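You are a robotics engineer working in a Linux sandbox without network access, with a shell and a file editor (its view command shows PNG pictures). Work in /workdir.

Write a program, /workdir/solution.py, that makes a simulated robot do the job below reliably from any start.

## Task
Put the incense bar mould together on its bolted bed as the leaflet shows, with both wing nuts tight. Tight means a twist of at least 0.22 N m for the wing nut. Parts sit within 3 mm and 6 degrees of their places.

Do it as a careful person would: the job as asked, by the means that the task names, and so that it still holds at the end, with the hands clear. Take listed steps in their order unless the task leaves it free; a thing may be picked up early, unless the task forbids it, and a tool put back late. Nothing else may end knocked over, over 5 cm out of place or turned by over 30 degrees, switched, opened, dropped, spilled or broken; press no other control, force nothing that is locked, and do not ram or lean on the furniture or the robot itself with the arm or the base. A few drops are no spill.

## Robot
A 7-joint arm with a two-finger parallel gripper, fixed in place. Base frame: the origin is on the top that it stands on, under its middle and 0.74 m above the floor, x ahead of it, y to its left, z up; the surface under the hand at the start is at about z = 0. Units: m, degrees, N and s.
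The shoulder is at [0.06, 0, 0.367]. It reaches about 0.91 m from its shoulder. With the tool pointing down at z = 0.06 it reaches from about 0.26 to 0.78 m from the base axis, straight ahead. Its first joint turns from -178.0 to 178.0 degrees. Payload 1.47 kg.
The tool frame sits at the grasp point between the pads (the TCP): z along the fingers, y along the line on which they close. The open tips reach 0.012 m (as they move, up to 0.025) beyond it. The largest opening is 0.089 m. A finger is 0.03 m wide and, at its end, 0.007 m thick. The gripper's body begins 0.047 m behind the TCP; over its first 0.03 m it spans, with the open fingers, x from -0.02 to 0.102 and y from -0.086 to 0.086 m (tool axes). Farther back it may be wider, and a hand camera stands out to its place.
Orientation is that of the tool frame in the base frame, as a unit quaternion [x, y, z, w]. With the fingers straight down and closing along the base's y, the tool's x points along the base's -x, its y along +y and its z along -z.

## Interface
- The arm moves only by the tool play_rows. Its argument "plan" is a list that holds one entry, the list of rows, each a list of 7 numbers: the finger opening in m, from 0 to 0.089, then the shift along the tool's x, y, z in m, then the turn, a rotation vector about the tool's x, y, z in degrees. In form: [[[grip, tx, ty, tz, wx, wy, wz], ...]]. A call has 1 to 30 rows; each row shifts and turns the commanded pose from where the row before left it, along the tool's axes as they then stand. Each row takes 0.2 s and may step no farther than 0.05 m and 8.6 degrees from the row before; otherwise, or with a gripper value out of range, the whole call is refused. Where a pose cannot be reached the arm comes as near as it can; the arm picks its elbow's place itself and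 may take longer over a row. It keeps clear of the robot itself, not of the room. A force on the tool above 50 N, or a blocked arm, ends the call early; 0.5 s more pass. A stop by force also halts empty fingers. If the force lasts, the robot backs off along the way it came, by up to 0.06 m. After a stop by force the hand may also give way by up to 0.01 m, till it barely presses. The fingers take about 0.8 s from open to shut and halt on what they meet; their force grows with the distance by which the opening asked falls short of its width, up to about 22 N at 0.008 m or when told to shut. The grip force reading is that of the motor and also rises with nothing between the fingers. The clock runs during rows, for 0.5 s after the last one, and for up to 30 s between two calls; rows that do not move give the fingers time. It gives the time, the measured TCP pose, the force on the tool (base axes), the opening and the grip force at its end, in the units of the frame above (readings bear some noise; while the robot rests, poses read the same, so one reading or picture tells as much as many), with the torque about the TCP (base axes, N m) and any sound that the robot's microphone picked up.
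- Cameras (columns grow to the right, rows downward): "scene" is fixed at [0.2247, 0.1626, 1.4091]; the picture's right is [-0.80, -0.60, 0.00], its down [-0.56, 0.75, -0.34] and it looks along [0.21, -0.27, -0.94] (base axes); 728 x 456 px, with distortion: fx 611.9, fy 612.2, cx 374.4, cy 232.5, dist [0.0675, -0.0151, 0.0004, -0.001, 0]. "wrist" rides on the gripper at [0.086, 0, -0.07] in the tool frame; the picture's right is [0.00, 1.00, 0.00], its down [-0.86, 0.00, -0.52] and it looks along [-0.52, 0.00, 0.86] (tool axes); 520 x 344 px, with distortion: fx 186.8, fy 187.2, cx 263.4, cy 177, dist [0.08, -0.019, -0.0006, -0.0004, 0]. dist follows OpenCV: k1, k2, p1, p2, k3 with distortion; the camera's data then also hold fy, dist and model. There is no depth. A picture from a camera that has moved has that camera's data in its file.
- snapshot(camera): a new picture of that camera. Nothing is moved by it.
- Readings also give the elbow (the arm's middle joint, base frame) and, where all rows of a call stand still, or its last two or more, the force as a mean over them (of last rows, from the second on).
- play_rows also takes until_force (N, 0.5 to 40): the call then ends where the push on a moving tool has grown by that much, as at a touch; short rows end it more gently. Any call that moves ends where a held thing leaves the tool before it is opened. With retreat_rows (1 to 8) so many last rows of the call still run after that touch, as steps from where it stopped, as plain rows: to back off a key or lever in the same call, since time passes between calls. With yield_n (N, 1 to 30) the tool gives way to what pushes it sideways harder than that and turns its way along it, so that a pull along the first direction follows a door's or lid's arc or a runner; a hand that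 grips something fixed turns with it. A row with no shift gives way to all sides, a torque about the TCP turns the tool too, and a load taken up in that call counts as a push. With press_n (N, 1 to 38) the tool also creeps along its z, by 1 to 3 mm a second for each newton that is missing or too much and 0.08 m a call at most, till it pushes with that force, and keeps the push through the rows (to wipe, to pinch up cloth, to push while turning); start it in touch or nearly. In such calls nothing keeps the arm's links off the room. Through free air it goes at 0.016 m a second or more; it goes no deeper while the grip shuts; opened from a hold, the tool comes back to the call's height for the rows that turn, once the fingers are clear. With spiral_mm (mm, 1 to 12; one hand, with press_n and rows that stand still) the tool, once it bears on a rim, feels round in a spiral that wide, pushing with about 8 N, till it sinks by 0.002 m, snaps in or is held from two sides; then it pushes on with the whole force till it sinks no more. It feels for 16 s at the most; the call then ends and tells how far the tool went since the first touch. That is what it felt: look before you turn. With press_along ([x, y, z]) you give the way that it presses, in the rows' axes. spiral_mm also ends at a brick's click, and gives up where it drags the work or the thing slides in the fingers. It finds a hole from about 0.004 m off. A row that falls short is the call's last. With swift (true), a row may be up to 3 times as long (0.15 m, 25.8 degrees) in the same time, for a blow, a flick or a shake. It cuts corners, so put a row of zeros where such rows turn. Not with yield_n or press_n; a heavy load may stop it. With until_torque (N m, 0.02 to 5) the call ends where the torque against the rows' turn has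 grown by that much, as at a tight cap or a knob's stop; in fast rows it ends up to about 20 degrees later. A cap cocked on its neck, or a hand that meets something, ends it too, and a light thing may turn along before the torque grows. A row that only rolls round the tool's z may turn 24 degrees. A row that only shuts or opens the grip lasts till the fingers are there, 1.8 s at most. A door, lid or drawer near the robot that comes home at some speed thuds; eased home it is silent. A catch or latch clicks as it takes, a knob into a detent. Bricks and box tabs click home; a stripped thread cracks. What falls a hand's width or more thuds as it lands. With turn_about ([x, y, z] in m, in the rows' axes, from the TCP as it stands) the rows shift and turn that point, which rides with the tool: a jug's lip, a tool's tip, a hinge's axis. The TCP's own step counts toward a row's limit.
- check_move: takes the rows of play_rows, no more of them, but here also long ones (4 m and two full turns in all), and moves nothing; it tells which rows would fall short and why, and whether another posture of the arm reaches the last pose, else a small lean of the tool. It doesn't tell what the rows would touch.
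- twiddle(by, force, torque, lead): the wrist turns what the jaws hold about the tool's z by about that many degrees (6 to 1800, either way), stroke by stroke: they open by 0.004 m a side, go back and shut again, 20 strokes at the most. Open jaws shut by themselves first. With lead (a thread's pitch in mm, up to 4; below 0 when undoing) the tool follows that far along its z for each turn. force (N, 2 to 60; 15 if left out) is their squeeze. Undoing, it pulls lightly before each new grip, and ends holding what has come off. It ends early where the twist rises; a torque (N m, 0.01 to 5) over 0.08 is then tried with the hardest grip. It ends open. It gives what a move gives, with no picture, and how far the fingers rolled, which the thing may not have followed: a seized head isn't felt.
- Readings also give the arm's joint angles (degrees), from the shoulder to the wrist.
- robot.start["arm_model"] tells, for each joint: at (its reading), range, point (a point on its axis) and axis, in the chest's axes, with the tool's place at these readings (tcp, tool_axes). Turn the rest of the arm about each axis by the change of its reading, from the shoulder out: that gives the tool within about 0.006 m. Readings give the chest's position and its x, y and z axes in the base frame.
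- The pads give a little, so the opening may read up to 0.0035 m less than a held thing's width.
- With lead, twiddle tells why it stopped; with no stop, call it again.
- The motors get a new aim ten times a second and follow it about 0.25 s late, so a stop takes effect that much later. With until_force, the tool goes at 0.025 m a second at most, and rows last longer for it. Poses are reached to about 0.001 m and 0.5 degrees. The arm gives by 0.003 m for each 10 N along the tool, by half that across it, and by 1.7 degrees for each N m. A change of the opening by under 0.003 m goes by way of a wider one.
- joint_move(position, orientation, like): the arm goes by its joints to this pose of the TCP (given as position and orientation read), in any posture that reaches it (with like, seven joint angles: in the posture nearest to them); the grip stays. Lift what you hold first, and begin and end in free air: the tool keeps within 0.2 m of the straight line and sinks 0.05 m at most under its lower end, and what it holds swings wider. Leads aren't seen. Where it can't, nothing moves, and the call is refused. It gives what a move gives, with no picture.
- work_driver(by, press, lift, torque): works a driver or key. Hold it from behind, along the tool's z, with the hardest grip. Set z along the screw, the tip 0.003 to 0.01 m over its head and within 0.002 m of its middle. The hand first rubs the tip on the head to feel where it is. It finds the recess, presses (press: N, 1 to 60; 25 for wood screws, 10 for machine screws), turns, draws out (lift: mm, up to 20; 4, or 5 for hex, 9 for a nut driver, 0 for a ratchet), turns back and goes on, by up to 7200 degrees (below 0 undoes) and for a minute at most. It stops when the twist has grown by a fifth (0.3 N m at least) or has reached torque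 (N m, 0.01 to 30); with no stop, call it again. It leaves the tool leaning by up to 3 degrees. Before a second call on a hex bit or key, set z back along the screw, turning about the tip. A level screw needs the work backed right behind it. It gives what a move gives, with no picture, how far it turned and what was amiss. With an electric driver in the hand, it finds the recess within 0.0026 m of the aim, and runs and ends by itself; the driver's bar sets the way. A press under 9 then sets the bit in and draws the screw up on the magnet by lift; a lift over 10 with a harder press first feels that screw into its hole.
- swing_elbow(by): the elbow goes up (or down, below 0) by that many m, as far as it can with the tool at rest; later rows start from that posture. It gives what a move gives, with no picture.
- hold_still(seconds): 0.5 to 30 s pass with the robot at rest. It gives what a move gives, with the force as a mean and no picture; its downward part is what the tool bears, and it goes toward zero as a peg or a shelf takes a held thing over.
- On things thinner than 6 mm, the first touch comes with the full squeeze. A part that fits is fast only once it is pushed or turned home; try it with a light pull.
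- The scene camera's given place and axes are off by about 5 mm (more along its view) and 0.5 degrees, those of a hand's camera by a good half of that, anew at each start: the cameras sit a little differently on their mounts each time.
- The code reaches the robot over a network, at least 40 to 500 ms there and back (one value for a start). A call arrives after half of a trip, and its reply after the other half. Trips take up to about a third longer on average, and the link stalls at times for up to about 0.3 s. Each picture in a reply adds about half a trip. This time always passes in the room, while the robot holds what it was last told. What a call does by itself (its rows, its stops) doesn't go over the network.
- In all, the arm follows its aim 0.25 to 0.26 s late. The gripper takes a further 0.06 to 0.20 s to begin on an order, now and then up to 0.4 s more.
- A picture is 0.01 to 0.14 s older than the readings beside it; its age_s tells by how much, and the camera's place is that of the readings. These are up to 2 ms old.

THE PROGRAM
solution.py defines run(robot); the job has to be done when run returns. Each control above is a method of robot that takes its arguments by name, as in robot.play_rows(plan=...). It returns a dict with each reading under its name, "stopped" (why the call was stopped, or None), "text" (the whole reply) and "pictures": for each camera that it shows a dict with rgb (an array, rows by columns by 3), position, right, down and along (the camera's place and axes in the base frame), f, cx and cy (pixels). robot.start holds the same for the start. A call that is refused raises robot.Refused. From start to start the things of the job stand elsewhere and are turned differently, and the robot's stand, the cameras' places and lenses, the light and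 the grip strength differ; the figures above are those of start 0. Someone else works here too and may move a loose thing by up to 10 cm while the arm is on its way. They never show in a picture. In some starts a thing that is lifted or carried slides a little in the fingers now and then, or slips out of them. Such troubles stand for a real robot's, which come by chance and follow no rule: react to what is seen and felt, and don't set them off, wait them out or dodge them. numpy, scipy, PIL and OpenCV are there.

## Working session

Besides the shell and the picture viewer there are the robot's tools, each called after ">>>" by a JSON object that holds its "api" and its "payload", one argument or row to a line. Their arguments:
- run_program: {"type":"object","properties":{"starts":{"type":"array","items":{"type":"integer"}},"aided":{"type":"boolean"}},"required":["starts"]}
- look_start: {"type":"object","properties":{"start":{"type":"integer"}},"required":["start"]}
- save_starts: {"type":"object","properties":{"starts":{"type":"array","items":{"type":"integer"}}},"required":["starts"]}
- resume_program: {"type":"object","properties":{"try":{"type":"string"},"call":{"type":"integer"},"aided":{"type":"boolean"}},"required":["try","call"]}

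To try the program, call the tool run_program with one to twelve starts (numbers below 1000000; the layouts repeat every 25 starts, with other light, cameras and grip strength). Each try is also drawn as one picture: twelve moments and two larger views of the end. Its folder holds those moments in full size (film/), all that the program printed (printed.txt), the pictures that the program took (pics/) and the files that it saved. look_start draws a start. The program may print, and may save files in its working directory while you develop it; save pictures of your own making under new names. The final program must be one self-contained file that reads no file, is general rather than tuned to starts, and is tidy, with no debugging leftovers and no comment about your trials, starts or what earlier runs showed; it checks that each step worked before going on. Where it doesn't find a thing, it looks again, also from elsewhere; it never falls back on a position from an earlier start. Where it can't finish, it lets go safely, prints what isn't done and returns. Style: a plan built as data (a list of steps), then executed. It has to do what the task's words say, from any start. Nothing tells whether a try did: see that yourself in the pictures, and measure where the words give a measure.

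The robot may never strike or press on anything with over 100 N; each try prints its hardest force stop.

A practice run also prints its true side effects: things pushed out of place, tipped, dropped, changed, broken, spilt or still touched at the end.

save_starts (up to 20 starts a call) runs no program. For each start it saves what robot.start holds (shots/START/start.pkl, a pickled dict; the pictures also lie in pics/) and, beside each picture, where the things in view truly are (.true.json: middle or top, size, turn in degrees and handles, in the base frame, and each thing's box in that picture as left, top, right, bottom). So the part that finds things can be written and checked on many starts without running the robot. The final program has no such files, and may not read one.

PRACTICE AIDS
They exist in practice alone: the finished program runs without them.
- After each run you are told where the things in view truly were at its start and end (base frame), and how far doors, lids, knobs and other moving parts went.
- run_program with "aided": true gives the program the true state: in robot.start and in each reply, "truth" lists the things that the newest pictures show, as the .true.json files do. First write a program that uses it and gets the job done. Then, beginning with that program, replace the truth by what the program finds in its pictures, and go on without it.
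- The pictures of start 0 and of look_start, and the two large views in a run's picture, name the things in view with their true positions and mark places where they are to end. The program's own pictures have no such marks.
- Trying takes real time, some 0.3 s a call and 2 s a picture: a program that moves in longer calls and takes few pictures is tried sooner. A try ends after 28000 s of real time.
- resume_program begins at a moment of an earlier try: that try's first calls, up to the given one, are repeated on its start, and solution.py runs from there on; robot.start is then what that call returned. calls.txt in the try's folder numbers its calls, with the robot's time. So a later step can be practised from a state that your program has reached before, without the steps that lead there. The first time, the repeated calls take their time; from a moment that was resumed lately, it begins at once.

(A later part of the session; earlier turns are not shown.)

```bash
cd /workdir; cat src/i_work.py
```

```text
# ---------------------------------------------------------------- taking parts and putting them down

class Handler:
    """Takes parts from wherever they lie, and stands them on free places."""

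    def __init__(self, arm, bench):
        self.arm, self.bench = arm, bench
        self.failed = []        # hand poses that did not work out

    def effort(self, hand, grasp, clouds):
        """How awkward it is to have the hand at this pose, and to go there and away again."""
        cost = max(strain(hand), strain(backed(hand, 0.06))) if lean_of(hand) < STEEPEST else np.inf
        wrist, wide = wrist_of(backed(hand, 0.03))[0], grasp.width + grasp.spare
        if min(wrist[2], *(np.linalg.norm(points - wrist, axis=1).min() for points in clouds), 1) < WRIST_RADIUS + 0.012:
            return np.inf
        for opening, T in ((wide, hand), (grasp.width, hand), (wide, backed(hand, 0.03)), (grasp.width, raised(hand, 0.02))):
            if cost < np.inf:
                room = gaps(hand_solids(opening), T, clouds) / MM
                cost += (np.maximum(7 - room, 0) ** 2).sum() / 25 if room.min() > 0.9 else np.inf
        return cost + 6 * sum(distance(hand, T) < 0.012 and angle_between(hand, T) < 12 for T in self.failed)

    def check_place(self, part):
        """Fits a lying part anew with a new picture; forgets it if it is no longer there."""
        shape, view, screens = part.shape, self.arm.look(), self.bench.screens(part.pose, part)
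        if part.views:
            part.views.append(view)
            guess = plainest(shape, fit(shape, part.pose, part.views, ANYHOW, 4, screens).pose)
            found = fit(shape, guess, [view], ANYHOW / 10, 2, screens)
        else:
            guesses = part.pose, best_of(shape, along(part.pose, 6 * MM, 1 * MM), view, screens)
            found = max((fit(shape, T, [view], ON_TABLE, 5, screens) for T in guesses), key=lambda found: found.match)
        if found.match < (0.4 if part.fallen else 0.5) and (found.seen > 0.25 or not part.views):
            self.bench.lose(part, phantom=True)
            raise Setback(f"the {shape.name} is not where it was")
        turned, part.pose = angle_between(part.pose, found.pose), rested(shape, found.pose)
        if turned > 15:
            raise Setback(f"the {shape.name} lies otherwise than it seemed")

    def grip(self, part, grasp):
        """Goes to a part, looking at it on the way, and shuts the fingers on it."""
        arm, shape, goal = self.arm, part.shape, part.pose @ grasp.hand
        points = apply(inv(grasp.hand), shape.skin)
        over = tip_depth(grasp.width) - points[abs(points[:, 0]) < 20 * MM, 2].min() + 5 * MM
        arm.grip = grasp.width + grasp.spare
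        if part.views:      # its pose is less sure, so the fingers open as wide as there is room
            clouds = self.bench.clouds(goal, part)
            arm.grip = max([arm.grip] + [wide for wide in arm.grip + np.array([4, 8, 14]) * MM if wide < WIDEST
                                         and gaps(hand_solids(wide), goal, clouds).min() > 2 * MM])
        self.failed.append(goal)
        self.bench.approach(backed(goal, over + 0.04))
        self.check_place(part)
        arm.move(backed(part.pose @ grasp.hand, over), step=0.015, rest=1)
        self.check_place(part)
        goal = part.pose @ grasp.hand
        arm.settle(backed(goal, over))
        arm.move(backed(arm.hand, -(inv(arm.hand) @ goal)[2, 3]), step=3 * MM, until_force=5)
        if (inv(arm.hand) @ goal)[2, 3] > 3 * MM:
            raise Setback(f"the fingers met something beside the {shape.name}")
        arm.settle(goal)
        arm.set_grip(0)
        if not -3.6 * MM < arm.opening - grasp.width < 1.5 * MM or arm.opening < 1.5 * MM:
            self.bench.lose(part, phantom=arm.opening < 1.5 * MM)
            raise Setback(f"the fingers missed the {shape.name}")
        self.failed.pop()
        off = as_motion(inv(arm.hand) @ part.pose @ grasp.hand)
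        part.held = part.gripped = motion(off * [1, 0, 1, 0, 1, 0]) @ inv(grasp.hand)
        arm.holding = arm.opening

    def take(self, part, grasp):
        self.grip(part, grasp)
        if self.arm.lift(0.018, step=0.005, until_force=15):
            self.failed.append(part.pose @ grasp.hand)
            self.let_go(part, grasp.spare)
            self.bench.lose(part)
            raise Setback(f"the {part.shape.name} is stuck")

    def let_go(self, part, spare):
        part.pose, part.held = self.arm.hand @ part.held, None
        self.arm.set_grip(self.arm.opening + spare)

    def free_place(self, part):
        """A pose of the hand in which it can put the held part down on bare table."""
        arm, bench = self.arm, self.bench
        _, lying = attitude(part.shape, part.held)
        room = ndimage.distance_transform_edt(bench.bare & (bench.relief(part) == 0)) * CELL
        places = []
        for x, y, yaw in itertools.product(np.arange(-0.3, 0.4, 0.025), np.arange(-0.25, 0.25, 0.025), range(0, 360, 20)):
            spot = apply(bench.bed, (x, y, 0)) * [1, 1, 0]
            if room[cells(spot)] > 0.025:
                T = pose(spot, yaw) @ lying
                hand = T @ inv(part.held)
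                (radius, *_, spin, sideways, _, _), free = polar(hand), room[cells(apply(T, part.shape.skin))].min()
                places.append((distance(hand, arm.hand) / 0.15 + abs(spin - polar(arm.hand)[3]) / 120 + 4 * abs(sideways)
                               + 20 * max(0.33 - radius, radius - 0.65, 0) + (max(0.05 - free, 0) / 0.012) ** 2
                               + strain(hand) + 4 * (tilt_of(T) > 60 and angle_between(T, part.pose) < 50), hand))
        grasp, best, least = Grasp(inv(part.held), arm.opening, 12 * MM, 0), None, np.inf
        for cost, hand in sorted(places, key=lambda place: place[0]):
            if cost >= least:
                break
            cost += self.effort(raised(hand, 3 * MM), grasp, bench.clouds(hand, part))
            if cost < least:
                best, least = hand, cost
        if best is None:
            raise Setback("there is no free place on the table")
        return best

    def put_down(self, part):
        """Stands the held part on a free place, as upright as its grasp allows, and looks at it anew."""
        arm, hand = self.arm, self.free_place(part)
        self.failed.append(hand)
        self.bench.travel(raised(hand, 0.025), part)
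        self.failed.pop()
        arm.lift(hand[2, 3] - arm.hand[2, 3] - 0.5 * MM, step=2 * MM, until_force=4)
        self.let_go(part, 3 * MM)
        arm.set_grip(arm.opening + 10 * MM)
        self.bench.lose(part)
        arm.move(backed(arm.hand, 0.06), step=0.01)

    def topple(self, part):
        """Turns a wall that is held by its long edges over between the fingers, so that they hold its faces.

        With the fingers pointing a little upwards and opened a little, it tips onto the lower pad.
        """
        arm, bench = self.arm, self.bench
        relief, ways = bench.relief(part), []
        for bearing, side in itertools.product(range(-50, 51, 10), (1, -1)):
            hand = pose(SHOULDER * [1, 1, 0], azimuth(bench.bed) + bearing) @ pose((0.42, 0, 0.23), roll=180 + side * 112)
            below = relief[cells(apply(hand, skin(boxes((-110, 110, -60, 60, -330, 60)), 0.01)))]
            ways.append((below.max() + 5 * below.mean() + 0.1 * distance(hand, arm.hand) + abs(bearing) / 2000, hand))
        bench.travel(min(ways, key=lambda way: way[0])[1], part, down=False)
        x, _, inner = apply(part.held, WALL.middle) - [0, 0, WALL.size[1] / 2]
        arm.set_grip(WALL.size[2] + 6 * MM)
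        arm.play([np.zeros(6)] * 3)
        arm.set_grip(0)
        part.held = part.gripped = pose((x, 0, inner + tip_depth(WALL.size[1]) - tip_depth(WALL.size[2])), roll=180)
        arm.holding = WALL.size[1]
        if not 1.5 * MM < arm.opening < 7 * MM:
            raise Setback("the wall did not turn over")

    def relay(self, parts):
        """Moves one of these parts to a free place, on its way to standing upright there; tells whether it could."""
        best, least = None, np.inf
        for part in parts:
            clouds, own = self.bench.clouds(part.pose, part), [apply(part.pose, part.shape.skin)]
            for grasp in sorted([*any_grasps(part), *wing_grasps(part)], key=lambda grasp: grasp.cost):
                if grasp.cost >= least:
                    break
                hand = part.pose @ grasp.hand
                if strain(hand) == np.inf or gaps(hand_solids(grasp.width + 3 * MM), hand, own).min() < 0.6 * MM:
                    continue
                cost = grasp.cost + (2 if can_topple(part.shape, grasp) else attitude(part.shape, inv(grasp.hand))[0])
                cost += self.effort(hand, grasp, clouds) if cost < least else 0
                if cost < least:
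                    best, least = (part, grasp), cost
        if best is None:
            return False
        part, grasp = best
        self.take(part, grasp)
        if can_topple(part.shape, grasp):
            self.topple(part)
        self.put_down(part)
        return True

    def drag(self, part):
        """Presses the shut fingertips on a part that cannot be gripped, and draws it towards free room."""
        arm, bench = self.arm, self.bench
        points, relief = apply(part.pose, part.shape.skin), bench.relief(part)
        room = np.minimum(ndimage.distance_transform_edt(relief == 0) * CELL, 0.03)
        clouds, tips, ways = bench.clouds(part.pose, part), Grasp(None, 0, 0, 0), [(np.inf, None, None)]
        for offset, yaw in itertools.product((0, 0.25, -0.25), range(0, 360, 30)):
            spot = apply(part.pose, part.shape.middle + [offset * part.shape.size[0], 0, 0])
            spot[2] = points[np.linalg.norm(points[:, :2] - spot[:2], axis=1) < 0.012, 2].max()
            hand = backed(hand_pose(spot + [0, 0, 2 * MM], yaw), tip_depth(0))
            start = 12 * abs(offset) + self.effort(hand, tips, clouds)
            for shift in circle(0, 0, 0.04, 0)[1:] if start < np.inf else ():
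                rubs = [np.mean(relief[cells(points + share * shift)] > spot[2] - 2 * MM) for share in (0.3, 0.6, 1)]
                cost = start + 40 * sum(rubs) - room[cells(points + shift)].mean() / (2 * MM)
                ways.append((cost + self.effort(pose(shift) @ hand, tips, clouds), hand, shift))
        _, hand, shift = min(ways, key=lambda way: way[0])
        if hand is not None:
            arm.grip = 0.0
            self.failed.append(pose(shift) @ hand)
            bench.approach(raised(hand, 0.015))
            if arm.lift(-0.026, step=2 * MM, until_force=3):
                arm.move(pose(shift) @ arm.hand, step=4 * MM, press_n=4)
            arm.lift(0.04)
        bench.lose(part, phantom=hand is None)

    def regroup(self):
        """After a setback: puts down what is still in the hand, and draws the open fingers back."""
        arm = self.arm
        for part in [part for part in self.bench.parts if part.held is not None]:
            arm.set_grip(0)
            if arm.opening > 1.5 * MM:
                arm.holding = arm.opening
                self.put_down(part)
                return
            part.pose, part.held = arm.hand @ part.held, None
            self.bench.lose(part)
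        if arm.grip == 0 and arm.opening > 1.5 * MM:
            arm.set_grip(arm.opening + 6 * MM)
        arm.move(backed(arm.hand, 0.04), step=0.01, until_force=15)


# ---------------------------------------------------------------- fitting parts

PITCH = 1.25 * MM
THREAD = 8.3 * MM       # how far a nut runs down its stud
TWIST = 0.55            # N m; the reading includes some friction, so it is well over what counts as tight
NUDGES = [(0, 0), (1, 0), (-1, 0), (0, 1), (0, -1), (2, 0), (-2, 0)]


def turns_of(shape, seat):
    """The poses in which a part may sit in this seat."""
    return [seat @ pose(yaw=yaw) for yaw in range(0, 360, shape.period)]


def sits(shape, T, seat):
    return any(distance(T, seat) < 2.8 * MM and angle_between(T, seat) < 4 for seat in turns_of(shape, seat))


def on_stud(T, seat):
    """Whether a nut is on the stud of this seat, at any height."""
    x, y, z = (inv(seat) @ T)[:3, 3]
    return np.hypot(x, y) < 3 * MM and z > -3 * MM and tilt_of(T) < 12


class Fitter(Handler):
    """Puts parts in their seats."""

    def choose(self, parts, seats, grasps):
        """The best (part, grasp, seat, drop): drop is how far over the seat the fingers have to let go."""
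        best, least = None, np.inf
        for part in parts:
            here, there = self.bench.clouds(part.pose, part), self.bench.clouds(seats[0], part)
            for grasp in grasps:
                hand = part.pose @ grasp.hand
                cost = grasp.cost + tilt_of(part.pose) / 12
                cost += self.effort(hand, grasp, here) if cost < least else 0
                for seat in seats if cost < least else ():
                    for drop in np.arange(0, 0.62 * part.shape.entry, 2) * MM:
                        total = cost + drop / (3 * MM) + self.effort(raised(seat @ grasp.hand, drop), grasp, there)
                        if total < least:
                            best, least = (part, grasp, seat, drop), total
                        if total < np.inf:
                            break
        return best

    def fetch(self, shape, seats, grasps):
        """Takes a part so that it can go into one of these seats, and gives what choose gives.

        If none lies right for that, it lays one anew or makes room round it, and gives None.
        Parts that have fallen come first, since they may be in the way of others.
        """
        bench = self.bench
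        bench.search(shape)
        loose = bench.loose(shape)
        fallen = [part for part in loose if part.fallen]
        for parts in (fallen,) if any(map(bench.on_bed, fallen)) else (fallen, loose):
            choice = self.choose([part for part in parts if not (shape is NUT and part.views)], seats, grasps)
            if choice:
                self.take(*choice[:2])
                return choice
            if self.relay(parts):
                return None
        hemmed = max(loose, key=bench.on_bed)
        if not self.relay(bench.neighbours(hemmed)):
            self.drag(hemmed)
        return None

    def check_hold(self, part):
        """Fits the held part anew, since it may have slid in the fingers."""
        view = self.arm.look()
        part.held = inv(view.hand) @ fit_held(part.shape, view.hand @ part.gripped, view).pose

    def lowest(self, part, seat):
        """How far the held part's lowest point is over its seat."""
        return apply(self.arm.hand @ part.held, corners(part.shape.solids))[:, 2].min() - seat[2, 3]

    def enter(self, part, aim):
        """Brings the part over its pins, slots or studs and a little way into them; tells whether it went in.

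        Between the combs one end goes in first, is pushed home lengthwise, and then the other end follows.
        """
        arm, shape = self.arm, part.shape
        rear = -np.sign(part.held[0, 0])
        end = np.array([rear * shape.size[0] / 2, 0, 0]) * shape.slotted
        start = raised(aim, (shape.entry + 3) * MM)
        if shape.slotted:
            start = start @ pose(end - [rear * 2.5 * MM, 0, 0], pitch=rear * 5) @ pose(-end)
        arm.move(start @ inv(part.held), step=0.01, rest=1)
        self.check_hold(part)
        arm.settle(start @ inv(part.held), apply(part.held, end))
        arm.lift((shape.entry - 6) * MM - self.lowest(part, aim), step=1 * MM, until_force=3 if shape.slotted else 5)
        if self.lowest(part, aim) > (shape.entry - 4) * MM:
            return False
        if not shape.slotted:
            return True
        level = raised(aim, self.lowest(part, aim))
        for shift, pitch, guard in ((1.2, 5, {"until_force": 5}), (0.6, 0, {"until_torque": 0.15})):
            goal = level @ pose(end + [rear * shift * MM, 0, 0], pitch=rear * pitch) @ pose(-end) @ inv(part.held)
            arm.follow(line(arm.hand, goal, 1 * MM, 0.5), **guard)
        return tilt_of(arm.hand @ part.held) < 1.2

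    def lower(self, part, seat, drop, free):
        """Feels the part down to its seat, giving way to what pushes it aside; tells whether it got there."""
        arm = self.arm
        drop += max((inv(part.gripped) - inv(part.held))[2, 3] - 2 * MM, 0)     # it may have slid up into the hand
        for _ in range(8):
            left, push = self.lowest(part, seat) - drop + 0.7 * MM, arm.force - free
            if left < 1.2 * MM or push[2] > 10 or np.hypot(*arm.torque[:2]) > 0.2:
                break
            side = np.where(abs(push[:2]) > 3, np.sign(push[:2]), 0) * MM
            arm.move(pose((*side, -min(left, 9 * MM))) @ arm.hand, step=2 * MM, until_force=5)
            if self.lowest(part, seat) - drop + 0.7 * MM > left - 1 * MM:
                break
        return self.lowest(part, seat) < drop + 3 * MM

    def insert(self, part, seat, drop):
        arm, shape = self.arm, part.shape
        self.bench.travel(raised(seat, shape.entry * MM + 0.016) @ inv(part.held), part)
        self.check_hold(part)
        free, held = arm.force, part.held
        for nudge in NUDGES:
            if self.enter(part, seat @ pose(np.r_[nudge, 0] * MM)) and self.lower(part, seat, drop, free):
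                return
            arm.lift((shape.entry + 4) * MM - self.lowest(part, seat), step=0.01, rest=1)
            self.check_hold(part)
            if distance(part.held, held) > 5 * MM or angle_between(part.held, held) > 4:
                break
        raise Setback(f"the {shape.name} does not go in")

    def feels_seated(self, shape, seat):
        """Touches the top of a part in this seat with shut fingers; tells whether it is at the right height."""
        arm = self.arm
        touch = backed(hand_pose(apply(seat, (0, 0, shape.size[2])), yaw_of(arm.hand)), tip_depth(0))
        arm.grip = 0.0
        arm.move(raised(touch, 0.035), step=0.015, rest=3)
        arm.lift(-0.045, step=4 * MM, until_force=4)
        height = arm.hand[2, 3] - touch[2, 3]
        arm.lift(0.03)
        return abs(height) < 2.8 * MM

    def check_seat(self, part, seat):
        """Makes sure that the part sits in its seat: from two heights, or by touch if it is sunk between walls."""
        shape, views = part.shape, []
        for rise in (0.025, 0.05):
            self.arm.lift(rise, step=0.0125, rest=1)
            views.append(self.arm.look())
        found = fit(shape, seat, views, IN_SEAT, screens=self.bench.screens(seat, part))
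        seen = found.match > 0.6 and sits(shape, found.pose, seat)
        if not (self.feels_seated(shape, seat) if shape is RAMMER else seen):
            self.bench.lose(part, phantom=part.fallen)
            raise Setback(f"the {shape.name} does not sit in its place")
        part.pose, part.seat = found.pose if seen else seat, seat

    def filled(self, shape, seat):
        """Whether this seat has its part. One that has fallen right into it may stay there."""
        self.bench.find_lost()
        for part in self.bench.loose(shape):
            if shape is not NUT and sits(shape, part.pose, seat):
                hands = [seat @ grasp.hand for grasp in seating_grasps(shape)[:2]]
                self.bench.approach(min(hands, key=strain), down=False)
                self.check_seat(part, seat)
        return any(part.seat is not None and distance(part.seat, seat) < 1 * MM for part in self.bench.parts)

    def fill(self, step):
        """Does a step of the plan. A part that lies badly takes several rounds."""
        seat = self.bench.bed @ step.seat
        for _ in range(6):
            if self.filled(step.shape, seat):
                return
            step.method(self, step.shape, seat)
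        raise Setback(f"the {step.shape.name} does not come to stand upright")

    def fit_part(self, shape, seat):
        choice = self.fetch(shape, turns_of(shape, seat), seating_grasps(shape))
        if choice:
            part, grasp, seat, drop = choice
            self.insert(part, seat, drop)
            if shape is COMB:   # to the outer end of its play, which leaves most room for the walls
                self.arm.move(pose(-1.3 * MM * seat[:3, 1]) @ self.arm.hand, step=0.5 * MM, until_force=5)
            self.let_go(part, grasp.spare)
            self.check_seat(part, seat)

    # wing nuts

    def caught(self):
        """Whether a light pull shows that the held nut is on its thread."""
        return bool(self.arm.lift(5 * MM, step=1 * MM, until_force=5))

    def start_nut(self, part, seat):
        """Sets the held nut on its stud and starts the thread; half a turn is enough."""
        arm = self.arm
        for nudge in NUDGES:
            aim = seat @ pose(np.r_[nudge, NUT.entry + 6] * MM) @ inv(part.held)
            self.bench.travel(aim, part)
            arm.settle(aim, part.held[:3, 3])
            arm.lift(-12 * MM, step=1.5 * MM, until_force=4)
            arm.play([[0, 0, 0, 0, 0, 15]] * 12, press_n=5)
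            if self.caught():
                return
        raise Setback("the wing nut does not catch its thread")

    def regrip(self, start):
        """Opens the fingers wider than the wings, turns back to this pose and shuts them again."""
        arm = self.arm
        arm.grip, arm.holding = 0.05, 0.0
        angle = wrap(yaw_of(inv(arm.hand) @ start) + 200) - 200
        arm.follow([arm.hand] + [start @ pose(yaw=-angle * k / 8) for k in range(8, -1, -1)], rest=1)
        if distance(arm.hand, start) > 1.2 * MM:
            arm.settle(start)
        arm.set_grip(0)
        if not 1 * MM < arm.opening < 7 * MM:
            raise Setback("the fingers missed the wings")

    def turn_on(self, start, step):
        """Turns clockwise, following the thread, to half a turn from start; tells whether the twist stopped it."""
        done = wrap(yaw_of(inv(start) @ self.arm.hand) - 90) + 90
        angles = np.linspace(done + 7, 180, int(np.ceil((173 - done) / step)) + 1) if done < 173 else []
        return self.arm.follow([start @ pose((0, 0, PITCH * angle / 360), angle) for angle in angles], until_torque=0.15)

    def tighten(self):
        """Turns on by small steps; tells whether the twist has reached its mark."""
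        arm = self.arm
        for count in range(14):
            arm.play([[0, 0, 0, 0, 0, 4], np.zeros(6), np.zeros(6)])
            if arm.torque[2] > TWIST:
                return True
            if count >= 2 and arm.torque[2] < 0.12:
                break
        return False

    def screw_down(self, start, height):
        """Turns the held nut, which is this high over its seat, stroke by stroke until it is tight."""
        for stroke in range(19):
            hand = raised(start, max(height - PITCH * stroke / 2, 0))
            if stroke:
                self.regrip(hand)
            for _ in range(3):
                if not self.turn_on(hand, 23 if hand[2, 3] - start[2, 3] > 2 * MM else 12):
                    break
                if self.tighten():
                    return
        raise Setback("the wing nut does not come tight")

    def fit_nut(self, shape, seat):
        arm, bench = self.arm, self.bench
        seat = pose(seat[:3, 3], azimuth(seat) + 90)
        grasps = [grasp for grasp in seating_grasps(shape) if grasp.cost == 0]
        part = next((part for part in bench.loose(shape) if on_stud(part.pose, seat)), None)
        if part:
            part.pose, part.views = pose((*seat[:2, 3], part.pose[2, 3]), yaw_of(part.pose)), []
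            grasp = min(grasps, key=lambda grasp: abs(wrist_state(part.pose @ grasp.hand)[1]))
            self.grip(part, grasp)
            height = part.pose[2, 3] - seat[2, 3] if self.caught() else None
        else:
            choice = self.fetch(shape, [raised(seat, THREAD)], grasps)
            if not choice:
                return
            part, grasp, height = *choice[:2], None
        seat = min(turns_of(shape, seat), key=lambda seat: wrist_state(seat @ grasp.hand)[1])
        if height is None:
            self.start_nut(part, seat)
        part.pose, part.held = seat, None
        try:
            self.screw_down(seat @ grasp.hand, THREAD if height is None else height)
        except Setback:
            bench.lose(part)
            raise
        seat = pose(seat[:3, 3], yaw_of(arm.hand))
        arm.set_grip(0.03)
        self.check_seat(part, seat)


# ---------------------------------------------------------------- the job

@dataclass
class Step:
    title: str
    shape: Shape
    seat: np.ndarray
    method: callable = Fitter.fit_part


def seat_at(x, y, z, yaw=0):
    """A pose on the bed, whose origin is under its middle and whose x runs along it."""
    return pose(np.array([x, y, z]) * MM, yaw)


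PLAN = [Step("liner on the pins", LINER, seat_at(0, 0, 12)),
        Step("first end comb, teeth inwards", COMB, seat_at(95, 0, 18, 90)),
        Step("second end comb, teeth inwards", COMB, seat_at(-95, 0, 18, -90)),
        Step("first wall in its slots", WALL, seat_at(0, -9, 18)),
        Step("second wall in its slots", WALL, seat_at(0, 9, 18)),
        Step("third wall in its slots", WALL, seat_at(0, -27, 18)),
        Step("fourth wall in its slots", WALL, seat_at(0, 27, 18)),
        Step("first rammer between the walls", RAMMER, seat_at(0, -18, 18)),
        Step("second rammer between the walls", RAMMER, seat_at(0, 18, 18)),
        Step("third rammer between the walls", RAMMER, seat_at(0, 0, 18)),
        Step("press bar on the studs", BAR, seat_at(0, 0, 75.7, 90)),
        Step("first wing nut, tight", NUT, seat_at(0, 56, 87.7), Fitter.fit_nut),
        Step("second wing nut, tight", NUT, seat_at(0, -56, 87.7), Fitter.fit_nut)]
ATTEMPTS = 10


def persist(fitter, action, *arguments):
    """Tries an action, and again after each setback."""
    for attempt in range(ATTEMPTS):
        try:
            if attempt:
                fitter.regroup()
            return action(*arguments)
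        except Setback as setback:
            print(f"Setback: {setback}.")
    raise Impasse("there were too many setbacks")
```

```bash
cd /workdir; cat src/g_bench.py src/z_run.txt
```

```text
# ---------------------------------------------------------------- the bench

STOCK = {LINER: 1, COMB: 2, WALL: 4, RAMMER: 3, BAR: 1, NUT: 2}
STATIONS = [(0, 0), (-0.25, 0), (0.28, 0), (-0.25, -0.14), (0, -0.14), (0.33, -0.14), (0.3, 0.15), (0, 0.15), (-0.2, 0.1)]
SURE = 0.8
CELL = 4 * MM
PLAN_VIEW = np.stack(np.meshgrid(np.arange(-0.6, 1.2, CELL), np.arange(-1.0, 1.0, CELL), 0.0, indexing="ij"), -1)[:, :, 0]


def cells(points):
    """The indices of these points in a plan view of the table."""
    index = np.round((points[..., :2] - PLAN_VIEW[0, 0, :2]) / CELL).astype(int)
    return tuple(np.moveaxis(np.clip(index, 0, np.array(PLAN_VIEW.shape[:2]) - 1), -1, 0))


@dataclass(eq=False)
class Part:
    shape: Shape
    pose: np.ndarray
    fallen: bool = False
    views: list = field(default_factory=list)   # if it lies anyhow: the pictures that tell how
    seat: np.ndarray = None     # its seat, once it is in it
    held: np.ndarray = None     # its pose in the hand, while it is held
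    gripped: np.ndarray = None  # the same, when the fingers shut


def overlap(shape, A, B):
    """Whether two parts of this shape would share more room than they do by touching."""
    return np.mean(depth_in(shape.solids, apply(inv(A) @ B, shape.skin * [1, 0, 1])) < 0.5 * MM) > 0.15


def gaps(solids, T, clouds):
    """The gaps between boxes at the pose T and the table, and then each of these clouds of points."""
    tips = corners(solids)
    low, high = tips.min(axis=0) - 0.01, tips.max(axis=0) + 0.01
    found = [apply(T, tips)[:, 2].min()]
    for points in clouds:
        points = (points - T[:3, 3]) @ T[:3, :3]
        points = points[((points > low) & (points < high)).all(axis=1)]
        if len(points):
            found.append(depth_in(solids, points).min())
    return np.array(found)


def clear_of_stand(hand, body):
    """The hand's pose, moved outwards until these points of it can rise past the stand's plate."""
    for shift in np.arange(0, 0.16, 0.01):
        moved = pose(pose(yaw=azimuth(hand))[:3, 0] * shift) @ hand
        points = apply(moved, body)
        if not ((points > STAND[0, 0] - [0.004, 0.004, 1]) & (points < STAND[0, 1] + 0.004)).all(axis=1).any():
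            break
    return moved


def over_roof(route, body, roof):
    """Hand poses along this route that keep these points of the hand over the roof; they rise once and sink once."""
    way = route[:1] + [T for a, b in itertools.pairwise(route) for T in sweep(a, b, 3)]
    planned = np.array([T[2, 3] for T in way])
    ball = np.vstack([circle(0, 0, np.cos(a), -np.sin(a)) for a in (0.3, 0.7, 1.1, 1.5)]) * WRIST_RADIUS
    bodies = (np.vstack([apply(T, body), wrist_of(T)[0] + ball]) for T in way)
    need = planned + [(roof[cells(points)] - points[:, 2]).max() for points in bodies]
    need = np.maximum(ndimage.maximum_filter1d(need, 7), planned)
    heights = np.minimum(np.maximum.accumulate(need), np.maximum.accumulate(need[::-1])[::-1])
    return [raised(T, dz) for T, dz in zip(way, heights - planned)][::3]


class Bench:
    """What is known of the bed and the things around it, and the way through them."""

    def __init__(self, arm):
        self.arm = arm
        self.bed = None
        self.parts = []
        self.lost = []          # parts that are no longer where they were
        self.phantoms = []      # poses at which a part seemed to lie, but did not
        self.bare = np.zeros(PLAN_VIEW.shape[:2], bool)
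        self.rng = np.random.default_rng(0)
        self.fixtures = {}
        self.fix("stand", pose(), STAND, 10 * MM)

    def fix(self, name, T, solids, pitch=4 * MM):
        self.fixtures[name] = (T, solids, apply(T, skin(solids, pitch)))

    def things(self, skip=None):
        """(pose, boxes, points on their surface) of all that is known to stand on the table."""
        parts = [(part.pose, part.shape.solids, apply(part.pose, part.shape.skin))
                 for part in self.parts if part is not skip]
        return [*self.fixtures.values(), *parts]

    def clouds(self, T, skip=None, radius=0.36):
        """The surface points of each thing, as far as they are near this pose."""
        near = [points[np.linalg.norm(points - T[:3, 3], axis=1) < radius] for *_, points in self.things(skip)]
        return [points for points in near if len(points)]

    def screens(self, T, skip=None):
        """The things that may hide a part at this pose."""
        near = [other for other in self.parts if other is not skip and distance(other.pose, T) < 0.2]
        return [(self.bed, POSTS)] + [(other.pose, other.shape.solids) for other in near]

    def relief(self, skip=None):
        """A plan view of how high things stand."""
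        points = np.vstack([points for *_, points in self.things(skip)])
        heights = np.zeros(PLAN_VIEW.shape[:2], np.float32)
        np.maximum.at(heights, cells(points), points[:, 2])
        return heights

    def loose(self, shape):
        return [part for part in self.parts if part.shape is shape and part.seat is None]

    def on_bed(self, part):
        """Whether some of this part lies over the place of the mould."""
        x, y, _ = abs(apply(inv(self.bed) @ part.pose, part.shape.skin)).T
        return bool(((x < 0.11) & (y < 0.04)).any())

    def neighbours(self, part):
        """The loose parts that may keep the fingers from this one."""
        points = apply(part.pose, part.shape.skin)
        return [other for other in self.parts if other is not part and other.seat is None
                and depth_in(other.shape.solids, apply(inv(other.pose), points)).min() < 0.025]

    def lose(self, part, phantom=False):
        self.parts.remove(part)
        self.lost.append(part)
        self.phantoms += [part.pose] * phantom

    # moving about

    def travel(self, goal, load=None, down=True):
        """Takes the hand to the goal, or over it, as low as the things on the way allow.

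        A load may come in lengthwise, if that keeps it lower than the straight way does.
        """
        arm = self.arm
        body = skin(hand_solids(max(arm.grip, arm.opening)), 8 * MM)
        if load:
            body = np.vstack([body, apply(load.held, load.shape.skin)])
        disc = cv2.getStructuringElement(cv2.MORPH_ELLIPSE, (7, 7))
        roof = np.maximum(cv2.dilate(self.relief(load), disc), 22 * MM) + 11 * MM
        first, last = clear_of_stand(arm.hand, body), clear_of_stand(goal, body)
        routes = [[first, last]]
        if load:
            ahead = (last @ load.held)[:3, 0] * [1, 1, 0] * (load.shape.size[0] / 2 + 0.035)
            vias = [clear_of_stand(pose(side * ahead) @ last, body) for side in (1, -1)]
            routes += [[first, via, last] for via in vias if strain(via) < np.inf]
        way = min((over_roof(route, body, roof) for route in routes),
                  key=lambda way: sum(T[2, 3] ** 2 for T in way))
        stops = [first] * 2 * bool(distance(arm.hand, first)) + way[:1] * 2 * bool(distance(first, way[0])) + way[1:]
        if not down or distance(way[-1], goal) < 1 * MM:
            goal = way[-1]
        else:
            stops += [way[-1]] + [last] * 2 * bool(distance(last, goal)) + [goal]
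        poses = [T for a, b in zip([arm.hand] + stops, stops) for T in line(a, b, 0.02 if load else 0.036)]
        stopped = arm.follow(poses, rest=1)
        if not stopped and distance(arm.hand, goal) > 6 * MM:
            stopped = arm.move(goal, rest=1)
        exact = distance(arm.hand, goal) < 6 * MM and angle_between(arm.hand, goal) < 3
        if stopped and "robot's body" not in stopped or (down or load) and not exact:
            raise Setback(f"the hand did not get there ({stopped or 'out of reach'})")

    def approach(self, goal, down=True):
        """Takes the empty hand there by way of the free air, where the arm sets its straying elbow upright again."""
        self.travel(aloft(self.arm.hand), down=False)
        if self.arm.hand[2, 3] > 0.25:
            self.arm.unfold(aloft(goal))
        self.travel(goal, down=down)

    def view_of(self, point, height=0.40):
        self.approach(overhead(point, height), down=False)
        return self.arm.look()

    # finding things

    def find_bed(self):
        """Looks round from high up until two pictures agree on the bed; gives the pictures."""
        arm = self.arm
        arm.lift(max(0.38 - arm.hand[2, 3], 0))
        rounds = itertools.product((0.41, 0.55, 0.3), (-20, 35, -45, 60, 10, -80, 95))
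        for count, (radius, bearing) in enumerate(rounds):
            goal = overhead(apply(pose(SHOULDER * [1, 1, 0], bearing), (radius, 0, 0)), 0.48)
            if count == 0:
                arm.unfold(goal)
            arm.follow(sweep(arm.hand, goal), rest=1)
            first = arm.look()
            guess = spot_bed(first)
            if guess is not None:
                arm.follow(sweep(arm.hand, overhead(guess[:3, 3], 0.41)), rest=1)
                second = arm.look()
                self.bed = spot_bed(second)
                if self.bed is not None and distance(self.bed, guess) < 0.02:
                    return [first, second]
        raise Setback("the bed is not to be seen")

    def find_leaflet(self, views):
        """Adds the leaflet, which is tall enough to be in the arm's way. It is sought along both sides of the bed."""
        guesses = [self.bed @ pose(yaw=yaw) @ pose((0, y, 0)) for yaw in (0, 180) for y in np.arange(0.16, 0.3, 0.015)]
        guesses += [found.pose for view in views for found in detect(LEAFLET, view, 2)]
        best = max((fit(LEAFLET, T, views, reach=5) for T in guesses), key=lambda found: found.match * (found.seen > 0.3))
        if best.match > 0.5 and best.seen > 0.3:
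            self.fix("leaflet", best.pose, LEAFLET.solids + np.array([[-8], [8]]) * MM, 11 * MM)

    def take_stock(self):
        """Finds the bed, the leaflet and the parts, and calibrates the camera on the bed."""
        arm, lens = self.arm, self.arm.lens
        views = self.find_bed()
        table = apply(self.bed, [(x * MM, y * MM, 0) for x in range(-200, 200, 10) for y in range(-200, 200, 10)])
        lens.gain = 100 / np.median(sample(views[1].raw, views[1].project(table)), axis=0)
        views += [self.view_of(apply(self.bed, (x, y, 0))) for x, y in STATIONS[1:3]]
        self.bed, _ = calibrate(views, self.bed, lens)
        self.find_leaflet(views)
        close = []
        for bearing, height in ((130, 0.26), (45, 0.22), (-45, 0.3), (-130, 0.24)):
            self.travel(gaze(self.bed[:3, 3], height, azimuth(self.bed) + bearing), down=False)
            close.append(arm.look())
        self.bed, misfit = calibrate(views + close, self.bed, lens)
        if misfit > 0.6:
            raise Setback("the pictures do not agree on the bed")
        self.fix("plate", self.bed, PLATE)
        self.fix("posts", self.bed, POSTS)
        for view in views + close:
            colours, pixels = colours_at(view, view.project(PLAN_VIEW)), view.project(PLAN_VIEW)
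            grey = (np.ptp(colours, axis=2) < 14) & (abs(colours.mean(axis=2) - 100) < 30)
            self.bare |= grey & view.in_frame(pixels, 35)
        for shape in STOCK:
            self.gather(shape, views[1:])
        self.add_supports()

    def is_new(self, shape, T):
        """Whether a part at this pose would be on the bench, and none of those that are known."""
        known = [part for part in self.parts if part.shape is shape]
        x, y, _ = apply(inv(self.bed), T[:3, 3])
        return (len(known) < STOCK[shape] and -0.44 < x < 0.55 and abs(y) < 0.4
                and not any(overlap(shape, part.pose, T) for part in known))

    def gather(self, shape, views):
        """Adds the upright parts of this shape that the pictures show."""
        fits = [found for view in views for found in detect(shape, view, STOCK[shape] + 2)]
        for found in sorted(fits, key=lambda found: -found.match - 0.2 * found.seen):
            if found.match > SURE and found.seen > 0.6 and self.is_new(shape, found.pose):
                self.parts.append(Part(shape, found.pose))

    def add_supports(self):
        """Adds the liner's rest and the rack, which are known by the parts that stand on them."""
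        liners, walls, rammers = ([part.pose for part in self.loose(shape) if part.pose[2, 3] > 4 * MM]
                                  for shape in (LINER, WALL, RAMMER))
        if liners:
            self.fix("rest", liners[0], REST)
        if walls:
            floor = pose(np.mean(walls, axis=0)[:3, 3] * [1, 1, 0], yaw_of(walls[0]))
            left, right = (self.bare[cells(apply(floor, circle(0, y, 0.04, 0)))].mean() for y in (0.125, -0.125))
            side = sum((inv(floor) @ T)[1, 3] for T in rammers) or round(right - left)
            self.fix("rack", floor, rack_solids(-66 if side > 0 else -183, 66 if side < 0 else 183))

    def look_round(self, point, height):
        """Pictures of this place from the left, from the robot's side and from the right."""
        views = []
        for bearing, lean in ((80, -3), (0, 32), (-80, -3)):
            ways = [(abs(yaw) / 20 + abs(tip) / 8, gaze(point, height, azimuth(pose(point)) + bearing + yaw, lean + tip))
                    for yaw in (0, 20, -20, 40, -40) for tip in (0, 10, -10, -20, -35)]
            go = self.travel if views else self.approach
            go(min(ways, key=lambda way: way[0] + min(strain(way[1]), 99))[1], down=False)
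            views.append(self.arm.look())
        return views

    def appraise(self, shape, T, views):
        """Fits a part that seems to lie at T; gives how credible that is, and the part."""
        screens = self.screens(T)
        found = fit(shape, plainest(shape, T), views, ANYHOW, 2.5, screens)
        part, merit = Part(shape, rested(shape, plainest(shape, found.pose)), True, list(views)), found.match
        level = min(np.array([0, 12, 18]) * MM, key=lambda level: abs(level - found.pose[2, 3]))
        if tilt_of(found.pose) < 15 and abs(level - found.pose[2, 3]) < 3 * MM:
            upright = fit(shape, pose((*found.pose[:2, 3], level), yaw_of(found.pose)), views, ON_TABLE, 2.5, screens)
            if upright.match > found.match - 0.04 and angle_between(upright.pose, found.pose) * shape.size[0] < 0.6:
                part = Part(shape, upright.pose, True)
        doubts = sum(distance(T, part.pose) < 8 * MM and angle_between(T, part.pose) < 20 for T in self.phantoms)
        merit -= absurdity(shape, part.pose, self.things()) + max(0.7 - found.seen, 0) + 0.15 * doubts
        return merit * self.is_new(shape, part.pose), part

    def recover(self, shape, expected, height=0.28):
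        """Looks for a part that lies anyhow near this pose; tells whether one was found."""
        views = self.look_round(apply(expected, shape.middle) * [1, 1, 0] + [0, 0, 0.025], height)
        for part in self.loose(shape):
            found = fit(shape, part.pose, views, ANYHOW if part.views else ON_TABLE, 5, self.screens(part.pose, part))
            if found.match > SURE and found.seen > 0.6:
                part.pose = rested(shape, found.pose)
        guesses = likely_poses(shape, views, self.parts, expected, self.rng)
        merit, part = max((self.appraise(shape, T, views) for T in guesses), key=lambda pair: pair[0])
        if merit > 0.55:
            self.parts.append(part)
        return merit > 0.55

    def find_lost(self):
        """Looks for each lost part where it was last, and then all round there."""
        while self.lost:
            part = self.lost[-1]
            for x, y, height in [(0, 0, 0.28), (0, 0, 0.2), *circle(0, 0, 0.12, 0.25, 5)[1:]]:
                if self.recover(part.shape, pose((x, y, 0)) @ part.pose, height):
                    break
            self.lost.remove(part)

    def search(self, shape):
        """Looks from one place after another until a loose part of this shape is known."""
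        for anyhow, (x, y) in itertools.product((False, True), STATIONS):
            if self.loose(shape):
                return
            place = self.bed @ pose((x, y, 0))
            self.recover(shape, place) if anyhow else self.gather(shape, [self.view_of(place[:3, 3])])
        if not self.loose(shape):
            raise Impasse(f"no {shape.name} is to be seen")


def withdraw(fitter):
    """Leaves the hand empty, open and clear of everything."""
    fitter.regroup()
    fitter.arm.grip = WIDEST / 2
    fitter.arm.lift(max(0.25 - fitter.arm.hand[2, 3], 0), rest=2)


def run(robot):
    arm = Arm(robot)
    fitter = Fitter(arm, Bench(arm))
    to_do = list(PLAN)
    try:
        persist(fitter, fitter.bench.take_stock)
        while to_do:
            persist(fitter, fitter.fill, to_do[0])
            print(f"Done: {to_do.pop(0).title}.")
    except Impasse as impasse:
        print(f"Stopped, since {impasse}. Not done: {'; '.join(step.title for step in to_do)}.")
    try:
        persist(fitter, withdraw, fitter)
    except Impasse:
        print("The hand could not be drawn clear.")
```

```bash
cd /workdir; cat src/a_base.py src/b_shapes.py
```

```text
"""Assembles the incense bar mould on its bolted bed, in the order of its leaflet.

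All seeing is done with the wrist camera: known shapes are fitted to its pictures, on the
table, in the fingers and again in their seats. Poses are 4x4 matrices in metres; the
drawings of the parts and of the hand are in millimetres.
"""
import itertools
from dataclasses import dataclass, field

import cv2
import numpy as np
from scipy import ndimage
from scipy.optimize import least_squares
from scipy.spatial import cKDTree
from scipy.spatial.transform import Rotation

MM = 0.001
UP = np.array([0.0, 0.0, 1.0])


class Setback(Exception):
    """A step went wrong in a way that another attempt may mend."""


class Impasse(Exception):
    """A step cannot be done."""


# ---------------------------------------------------------------- poses

def pose(xyz=(0, 0, 0), yaw=0.0, pitch=0.0, roll=0.0):
    T = np.eye(4)
    T[:3, :3] = Rotation.from_euler("ZYX", [yaw, pitch, roll], degrees=True).as_matrix()
    T[:3, 3] = xyz
    return T


def motion(v):
    """The pose for a shift v[:3] (m) and a rotation vector v[3:] (rad)."""
    T = np.eye(4)
    T[:3, :3] = Rotation.from_rotvec(v[3:6]).as_matrix()
    T[:3, 3] = v[:3]
    return T


def as_motion(T):
    return np.r_[T[:3, 3], Rotation.from_matrix(T[:3, :3]).as_rotvec()]


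def inv(T):
    return np.linalg.inv(T)


def apply(T, points):
    return np.asarray(points) @ T[:3, :3].T + T[:3, 3]


def raised(T, dz):
    return pose((0, 0, dz)) @ T


def yaw_of(T):
    return np.degrees(np.arctan2(T[1, 0], T[0, 0]))


def tilt_of(T):
    """The angle between a pose's z and the upright."""
    return np.degrees(np.arccos(np.clip(T[2, 2], -1, 1)))


def wrap(angle, period=360.0):
    return (angle + period / 2) % period - period / 2


def angle_between(A, B):
    return np.degrees(np.linalg.norm(as_motion(inv(A) @ B)[3:]))


def distance(A, B):
    return np.linalg.norm(A[:3, 3] - B[:3, 3])


def swing(a, b):
    """The shortest turn that brings the unit vector a onto b, as a rotation vector."""
    axis = np.cross(a, b)
    sine = np.linalg.norm(axis)
    return axis * np.arctan2(sine, np.dot(a, b)) / max(sine, 1e-12)


def turn(vector):
    return motion(np.r_[0, 0, 0, vector])


def backed(hand, gap):
    """The hand's pose, drawn back along its fingers."""
    return hand @ pose((0, 0, -gap))


def hand_pose(xyz, yaw, lean=0.0):
    """Fingers down, the camera's side towards yaw; a lean swings the tips to that side."""
    return pose(xyz, yaw, -lean, 180.0)


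# ---------------------------------------------------------------- drawings (mm)

def boxes(*spans):
    """Boxes given as (x0, x1, y0, y1, z0, z1), as an array of low and high corners in metres."""
    return np.sort(np.array(spans, float).reshape(-1, 3, 2), axis=2).transpose(0, 2, 1) * MM


def circle(x, y, radius, z, count=12):
    """A closed line, anticlockwise from above; a negative radius makes it run the other way."""
    turns = np.sign(radius) * np.linspace(0, 2 * np.pi, count + 1)
    return np.c_[x + abs(radius) * np.cos(turns), y + abs(radius) * np.sin(turns), np.full(count + 1, z)]


def depth_in(solids, points):
    """How far each point lies outside the nearest of these boxes; below zero inside one."""
    q = abs(points[:, None] - solids.mean(axis=1)) - (solids[:, 1] - solids[:, 0]) / 2
    return (np.linalg.norm(np.maximum(q, 0), axis=2) + np.minimum(q.max(axis=2), 0)).min(axis=1)


def blocked(solids, eye, points):
    """Whether one of the boxes stands between the eye and each point."""
    rays = points - eye
    t = (solids - eye)[None] / np.where(abs(rays) < 1e-9, 1e-9, rays)[:, None, None]
    enter, leave = t.min(axis=2).max(axis=2), t.max(axis=2).min(axis=2)
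    end = 1 - 1.5 * MM / np.linalg.norm(rays, axis=1)[:, None]
    return ((enter < leave) & (leave > 0) & (enter < end)).any(axis=1)


def corners(solids):
    return np.array([np.where(pick, high, low) for low, high in solids for pick in np.ndindex(2, 2, 2)])


def skin(solids, pitch=5 * MM):
    """Points all over the surfaces of these boxes."""
    points = []
    for low, high in solids:
        axes = [np.linspace(a, b, int(np.ceil((b - a) / pitch)) + 1) for a, b in zip(low, high)]
        grid = np.stack(np.meshgrid(*axes), -1).reshape(-1, 3)
        points.append(grid[((grid == low) | (grid == high)).any(axis=1)])
    return np.vstack(points)


def tip_depth(opening):
    """How far the fingertips reach beyond the TCP; they swing on links."""
    link = 56.7 * MM
    return 25.5 * MM - link + np.sqrt(link ** 2 - (opening / 2 - 8 * MM) ** 2)


def hand_solids(opening):
    """The fingers, their links, the gripper's body and the camera, in the tool frame."""
    w, tip = max(opening, 0.0) / 2 / MM, tip_depth(opening) / MM
    finger = [(15, w, w + 7, 15, 0), (15, w, w + 13, 42, 15), (17, w, w + 19, 60, 42),
              (20, w - np.clip(w / 3 - 3, 0, 6), w + 30, 75, 55), (20, w, w + 42, 105, 59)]
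    return boxes(*[(-x, x, side * y0, side * y1, tip - z0, tip - z1)
                   for x, y0, y1, z0, z1 in finger for side in (1, -1)],
                 (-27, 27, -52, 52, -80, -47), (-42, 42, -52, 52, -290, -80), (-58, -30, -30, 30, -125, -85),
                 (76, 112, -16, 16, -108, -66), (38, 90, -12, 12, -135, -90))


SHOULDER = np.array([0.06, 0.0, 0.367])
STAND = boxes((-140, 150, -135, 220, 57, 110), (-100, 100, -100, 100, 0, 57))
WIDEST = 0.089

BOLT_RADIUS = 6.5 * MM
BOLTS = np.array([(x, y, 15.0) for x in (113, -113) for y in (60.5, -60.5)]) * MM
PIN_TIPS = np.array([(x, y, 40.3) for x in (99, -99) for y in (18, -18)]) * MM
COLLARS = np.array([(0, 56, 75), (0, -56, 75)]) * MM
PLATE = boxes((-125, 125, -72.5, 72.5, 0, 12))
POSTS = boxes(*[(x - 6, x + 6, y - 6, y + 6, 10, z) for x, y, z in BOLTS / MM],
              *[(x - 2.5, x + 2.5, y - 2.5, y + 2.5, 10, z) for x, y, z in PIN_TIPS / MM],
              *[(-7.5, 7.5, y - 7.5, y + 7.5, 10, z) for _, y, z in COLLARS / MM],
              *[(-4, 4, y - 4, y + 4, z, 97.5) for _, y, z in COLLARS / MM])
REST = boxes((-62, 62, -25, 25, -14, -1))


def rack_solids(y0, y1):
    """The rack's floor and its two rows of pegs, from y0 to y1."""
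    return boxes((-65, 65, y0, y1, 0, 8), (42, 62, y0, y1, 8, 18), (-62, -42, y0, y1, 8, 18))


def oblong(x0, x1, half, z):
    """The outline of a level face from x0 to x1."""
    return [(x0, -half, z), (x1, -half, z), (x1, half, z), (x0, half, z), (x0, -half, z)]


def both_ends(*lines):
    return [np.array(line) * flip for line in lines for flip in ([1, 1, 1], [-1, -1, 1])]


def top(*lines):
    return [((0, 0, 1), line) for line in lines]


def bottom(*lines):
    return [((0, 0, -1), line[::-1]) for line in lines]


def flank(y, *right):
    """The face at this y, from the right half (x, z) of its outline, which runs upwards."""
    line = [(x, y, z) for x, z in right] + [(-x, y, z) for x, z in right[::-1]] + [(right[0][0], y, right[0][1])]
    return [((0, np.sign(y), 0), line[::-1] if y > 0 else line)]


def flanks(half, *right):
    return flank(half, *right) + flank(-half, *right)


def comb_plan(z, slot):
    line = [(-36, -12), (36, -12), (36, 12)]
    for x in (27, 9, -9, -27):
        line += [(x + slot / 2, 12), (x + slot / 2, 4), (x - slot / 2, 4), (x - slot / 2, 12)]
    return [(x, y, z) for x, y in line + [(-36, 12), (-36, -12)]], circle(18, -4, -3.5, z), circle(-18, -4, -3.5, z)


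def comb_teeth():
    tooth = np.array(flank(12, (6.5, 0), (6.5, 24), (5.2, 30))[0][1])
    return [((0, 1, 0), np.clip(tooth + (x, 0, 0), -36, 36)) for x in (-36, -18, 0, 18, 36)]


def wings():
    blade = [(8.2, 3), (11.5, 3), (20.3, 14), (20.3, 18.7), (17.5, 21.3), (12.5, 21.3), (8.2, 13)]
    lines = [[(x, -2.1, z) for x, z in blade], [(-x, -2.1, z) for x, z in blade[::-1]],
             [(-4, -7.8, 0), (4, -7.8, 0)], [(4, -7.8, 11.3), (-4, -7.8, 11.3)]]
    return [((0, -side, 0), np.array(line) * [side, side, 1]) for line in lines for side in (1, -1)]


@dataclass(eq=False)
class Shape:
    """A kind of thing. Its origin is the middle of its underside, and x runs along it."""
    name: str
    paint: tuple            # colour of a face that looks up, where the table is (100, 100, 100)
    solids: np.ndarray
    faces: list             # (normal, outline); outlines run anticlockwise, seen from outside
    blocks: np.ndarray = None   # what the fingers may take it by, if not its solids
    levels: tuple = (0,)    # heights at which it may stand at first
    period: int = 180       # the turn about z after which it looks the same
    reversible: bool = False    # whether it is the same upside down
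    lax: float = 0          # the tilt from which it still falls upright
    width: float = 0        # across y, where the fingers take it to its seat
    spare: float = 0        # how much wider they open on their way
    tips: tuple = (0,)      # how far above its underside the fingertips may be then
    offsets: tuple = (0,)   # and how far along it from its middle
    entry: float = 0        # how far above its seat it meets the pins, slots or studs
    slotted: bool = False   # whether it has to go in between the two combs

    def __post_init__(self):
        points, tangents, normals = [], [], []
        for normal, line in self.faces:
            for a, b in itertools.pairwise(np.array(line, float)):
                length = np.linalg.norm(b - a)
                count = max(1, round(length / (1.2 if length < 20 else 3.0)))
                points += [a + (b - a) * (k + 0.5) / count for k in range(count)]
                tangents += [(b - a) / length] * count
                normals += [normal] * count
        self.rim, self.tangents, self.normals = np.array(points) * MM, np.array(tangents), np.array(normals, float)
        self.inward = np.cross(self.normals, self.tangents)
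        lengthwise = abs(self.tangents[:, 0]) > 0.7
        self.blocks = self.solids if self.blocks is None else self.blocks
        self.size = np.ptp(corners(self.solids), axis=0)
        self.middle = corners(self.solids[:1]).mean(axis=0)
        self.sides, self.weight, outlines = np.unique(self.normals, axis=0), np.ones(len(self.rim)), []
        for normal in self.sides:
            face = (self.normals == normal).all(axis=1)
            self.weight[face & ~lengthwise] = max(1.0, 0.4 * (face & lengthwise).sum() / (face & ~lengthwise).sum())
            share = np.cumsum(self.weight * face)
            few = np.searchsorted(share, (np.arange(40) + 0.5) / 40 * share[-1])
            outlines.append(np.vstack([self.rim[few] - self.middle, self.tangents[few]]))
        self.outlines = np.array(outlines, np.float32)     # for each side: 40 points of its rim, then their tangents
        self.skin = skin(self.solids, max(4 * MM, self.size[0] / 40))


LINER = Shape("liner", (185, 180, 171), boxes((-110, 110, -30, 30, 0, 6)),
              top(oblong(-110, 110, 30, 6), *both_ends(circle(99, 18, -3.5, 6), circle(99, -18, -3.5, 6))),
              levels=(14, 0), reversible=True, lax=25,
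              width=60, spare=16, tips=(-1, 1.2), offsets=(36, 45, 60, -36), entry=28.5)
COMB = Shape("end comb", (72, 95, 135), boxes((-36, 36, -12, 12, 0, 30)),
             top(*comb_plan(30, 7.6)) + bottom(*comb_plan(0, 5)) + flank(-12, (36, 0), (36, 30)) + comb_teeth(),
             period=360, lax=12, width=24, spare=14, tips=(13, 19), offsets=(0, 18, -18), entry=22.5)
WALL = Shape("wall", (175, 170, 163), boxes((-90, 90, -2, 2, 0, 30)),
             top(oblong(-89, 89, 2, 30)) + flanks(2, (90, 0), (90, 30)),
             levels=(8,), reversible=True,
             width=4, spare=10, tips=(17, 21), offsets=(0, 12, 28, 45), entry=30, slotted=True)
RAMMER = Shape("rammer", (152, 118, 78),
               boxes((-82, 82, -6.5, 6.5, 0, 22), (-24, 24, -6.5, 6.5, 22, 26), (-18, 18, -6.5, 6.5, 26, 47)),
               top(oblong(-18, 18, 6.5, 47), *both_ends([(18, -6.5, 30), *oblong(30, 82, 6.5, 22)[:4], (18, 6.5, 30)]))
               + flanks(6.5, (82, 0), (82, 22), (30, 22), (18, 30), (18, 47)) + bottom(oblong(-82, 82, 6.5, 0)),
               levels=(8, 0), width=13, spare=12, tips=(34,), entry=30, slotted=True)
BAR = Shape("press bar", (138, 65, 59), boxes((-72, 72, -15, 15, 0, 12)),
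            top(oblong(-72, 72, 15, 12), *both_ends(circle(56, 0, -4.8, 12))) + flanks(15, (72, 0), (72, 12)),
            reversible=True, lax=45, width=30, spare=14, tips=(2.5,), offsets=(0, 15, -15, 30, -30), entry=22.5)
NUT = Shape("wing nut", (165, 140, 75),
            boxes((-7, 7, -7, 7, 0, 11), (9, 20, -2.1, 2.1, 6, 21), (-20, -9, -2.1, 2.1, 6, 21)),
            top(circle(0, 0, -4.45, 11.3, 16),
                *both_ends(circle(0, 0, 8.25, 11.3, 24)[2:11], oblong(12, 17.5, 2.1, 21.3)))
            + wings() + bottom(circle(0, 0, -4.45, 0, 16), *both_ends(circle(0, 0, 8.25, 0, 24)[2:11], [(9, -2.1, 3), (20, -2.1, 14), (20, 2.1, 14), (9, 2.1, 3)])),
            blocks=boxes((-5, 5, -8.2, 8.2, 0, 11), (-20.5, 20.5, -2.1, 2.1, 12, 20)),
            lax=30, width=4.2, spare=14, tips=(13,), entry=10.5)
LEAFLET = Shape("leaflet", (165, 160, 152),
                boxes(*[(-210, 210, 0.53 * z + 1, 0.53 * z + 3, z - 11, z) for z in range(11, 265, 11)]),
                top([(-210, 140, 264), (-210, 0, 0), (210, 0, 0), (210, 140, 264)]), period=360)
```

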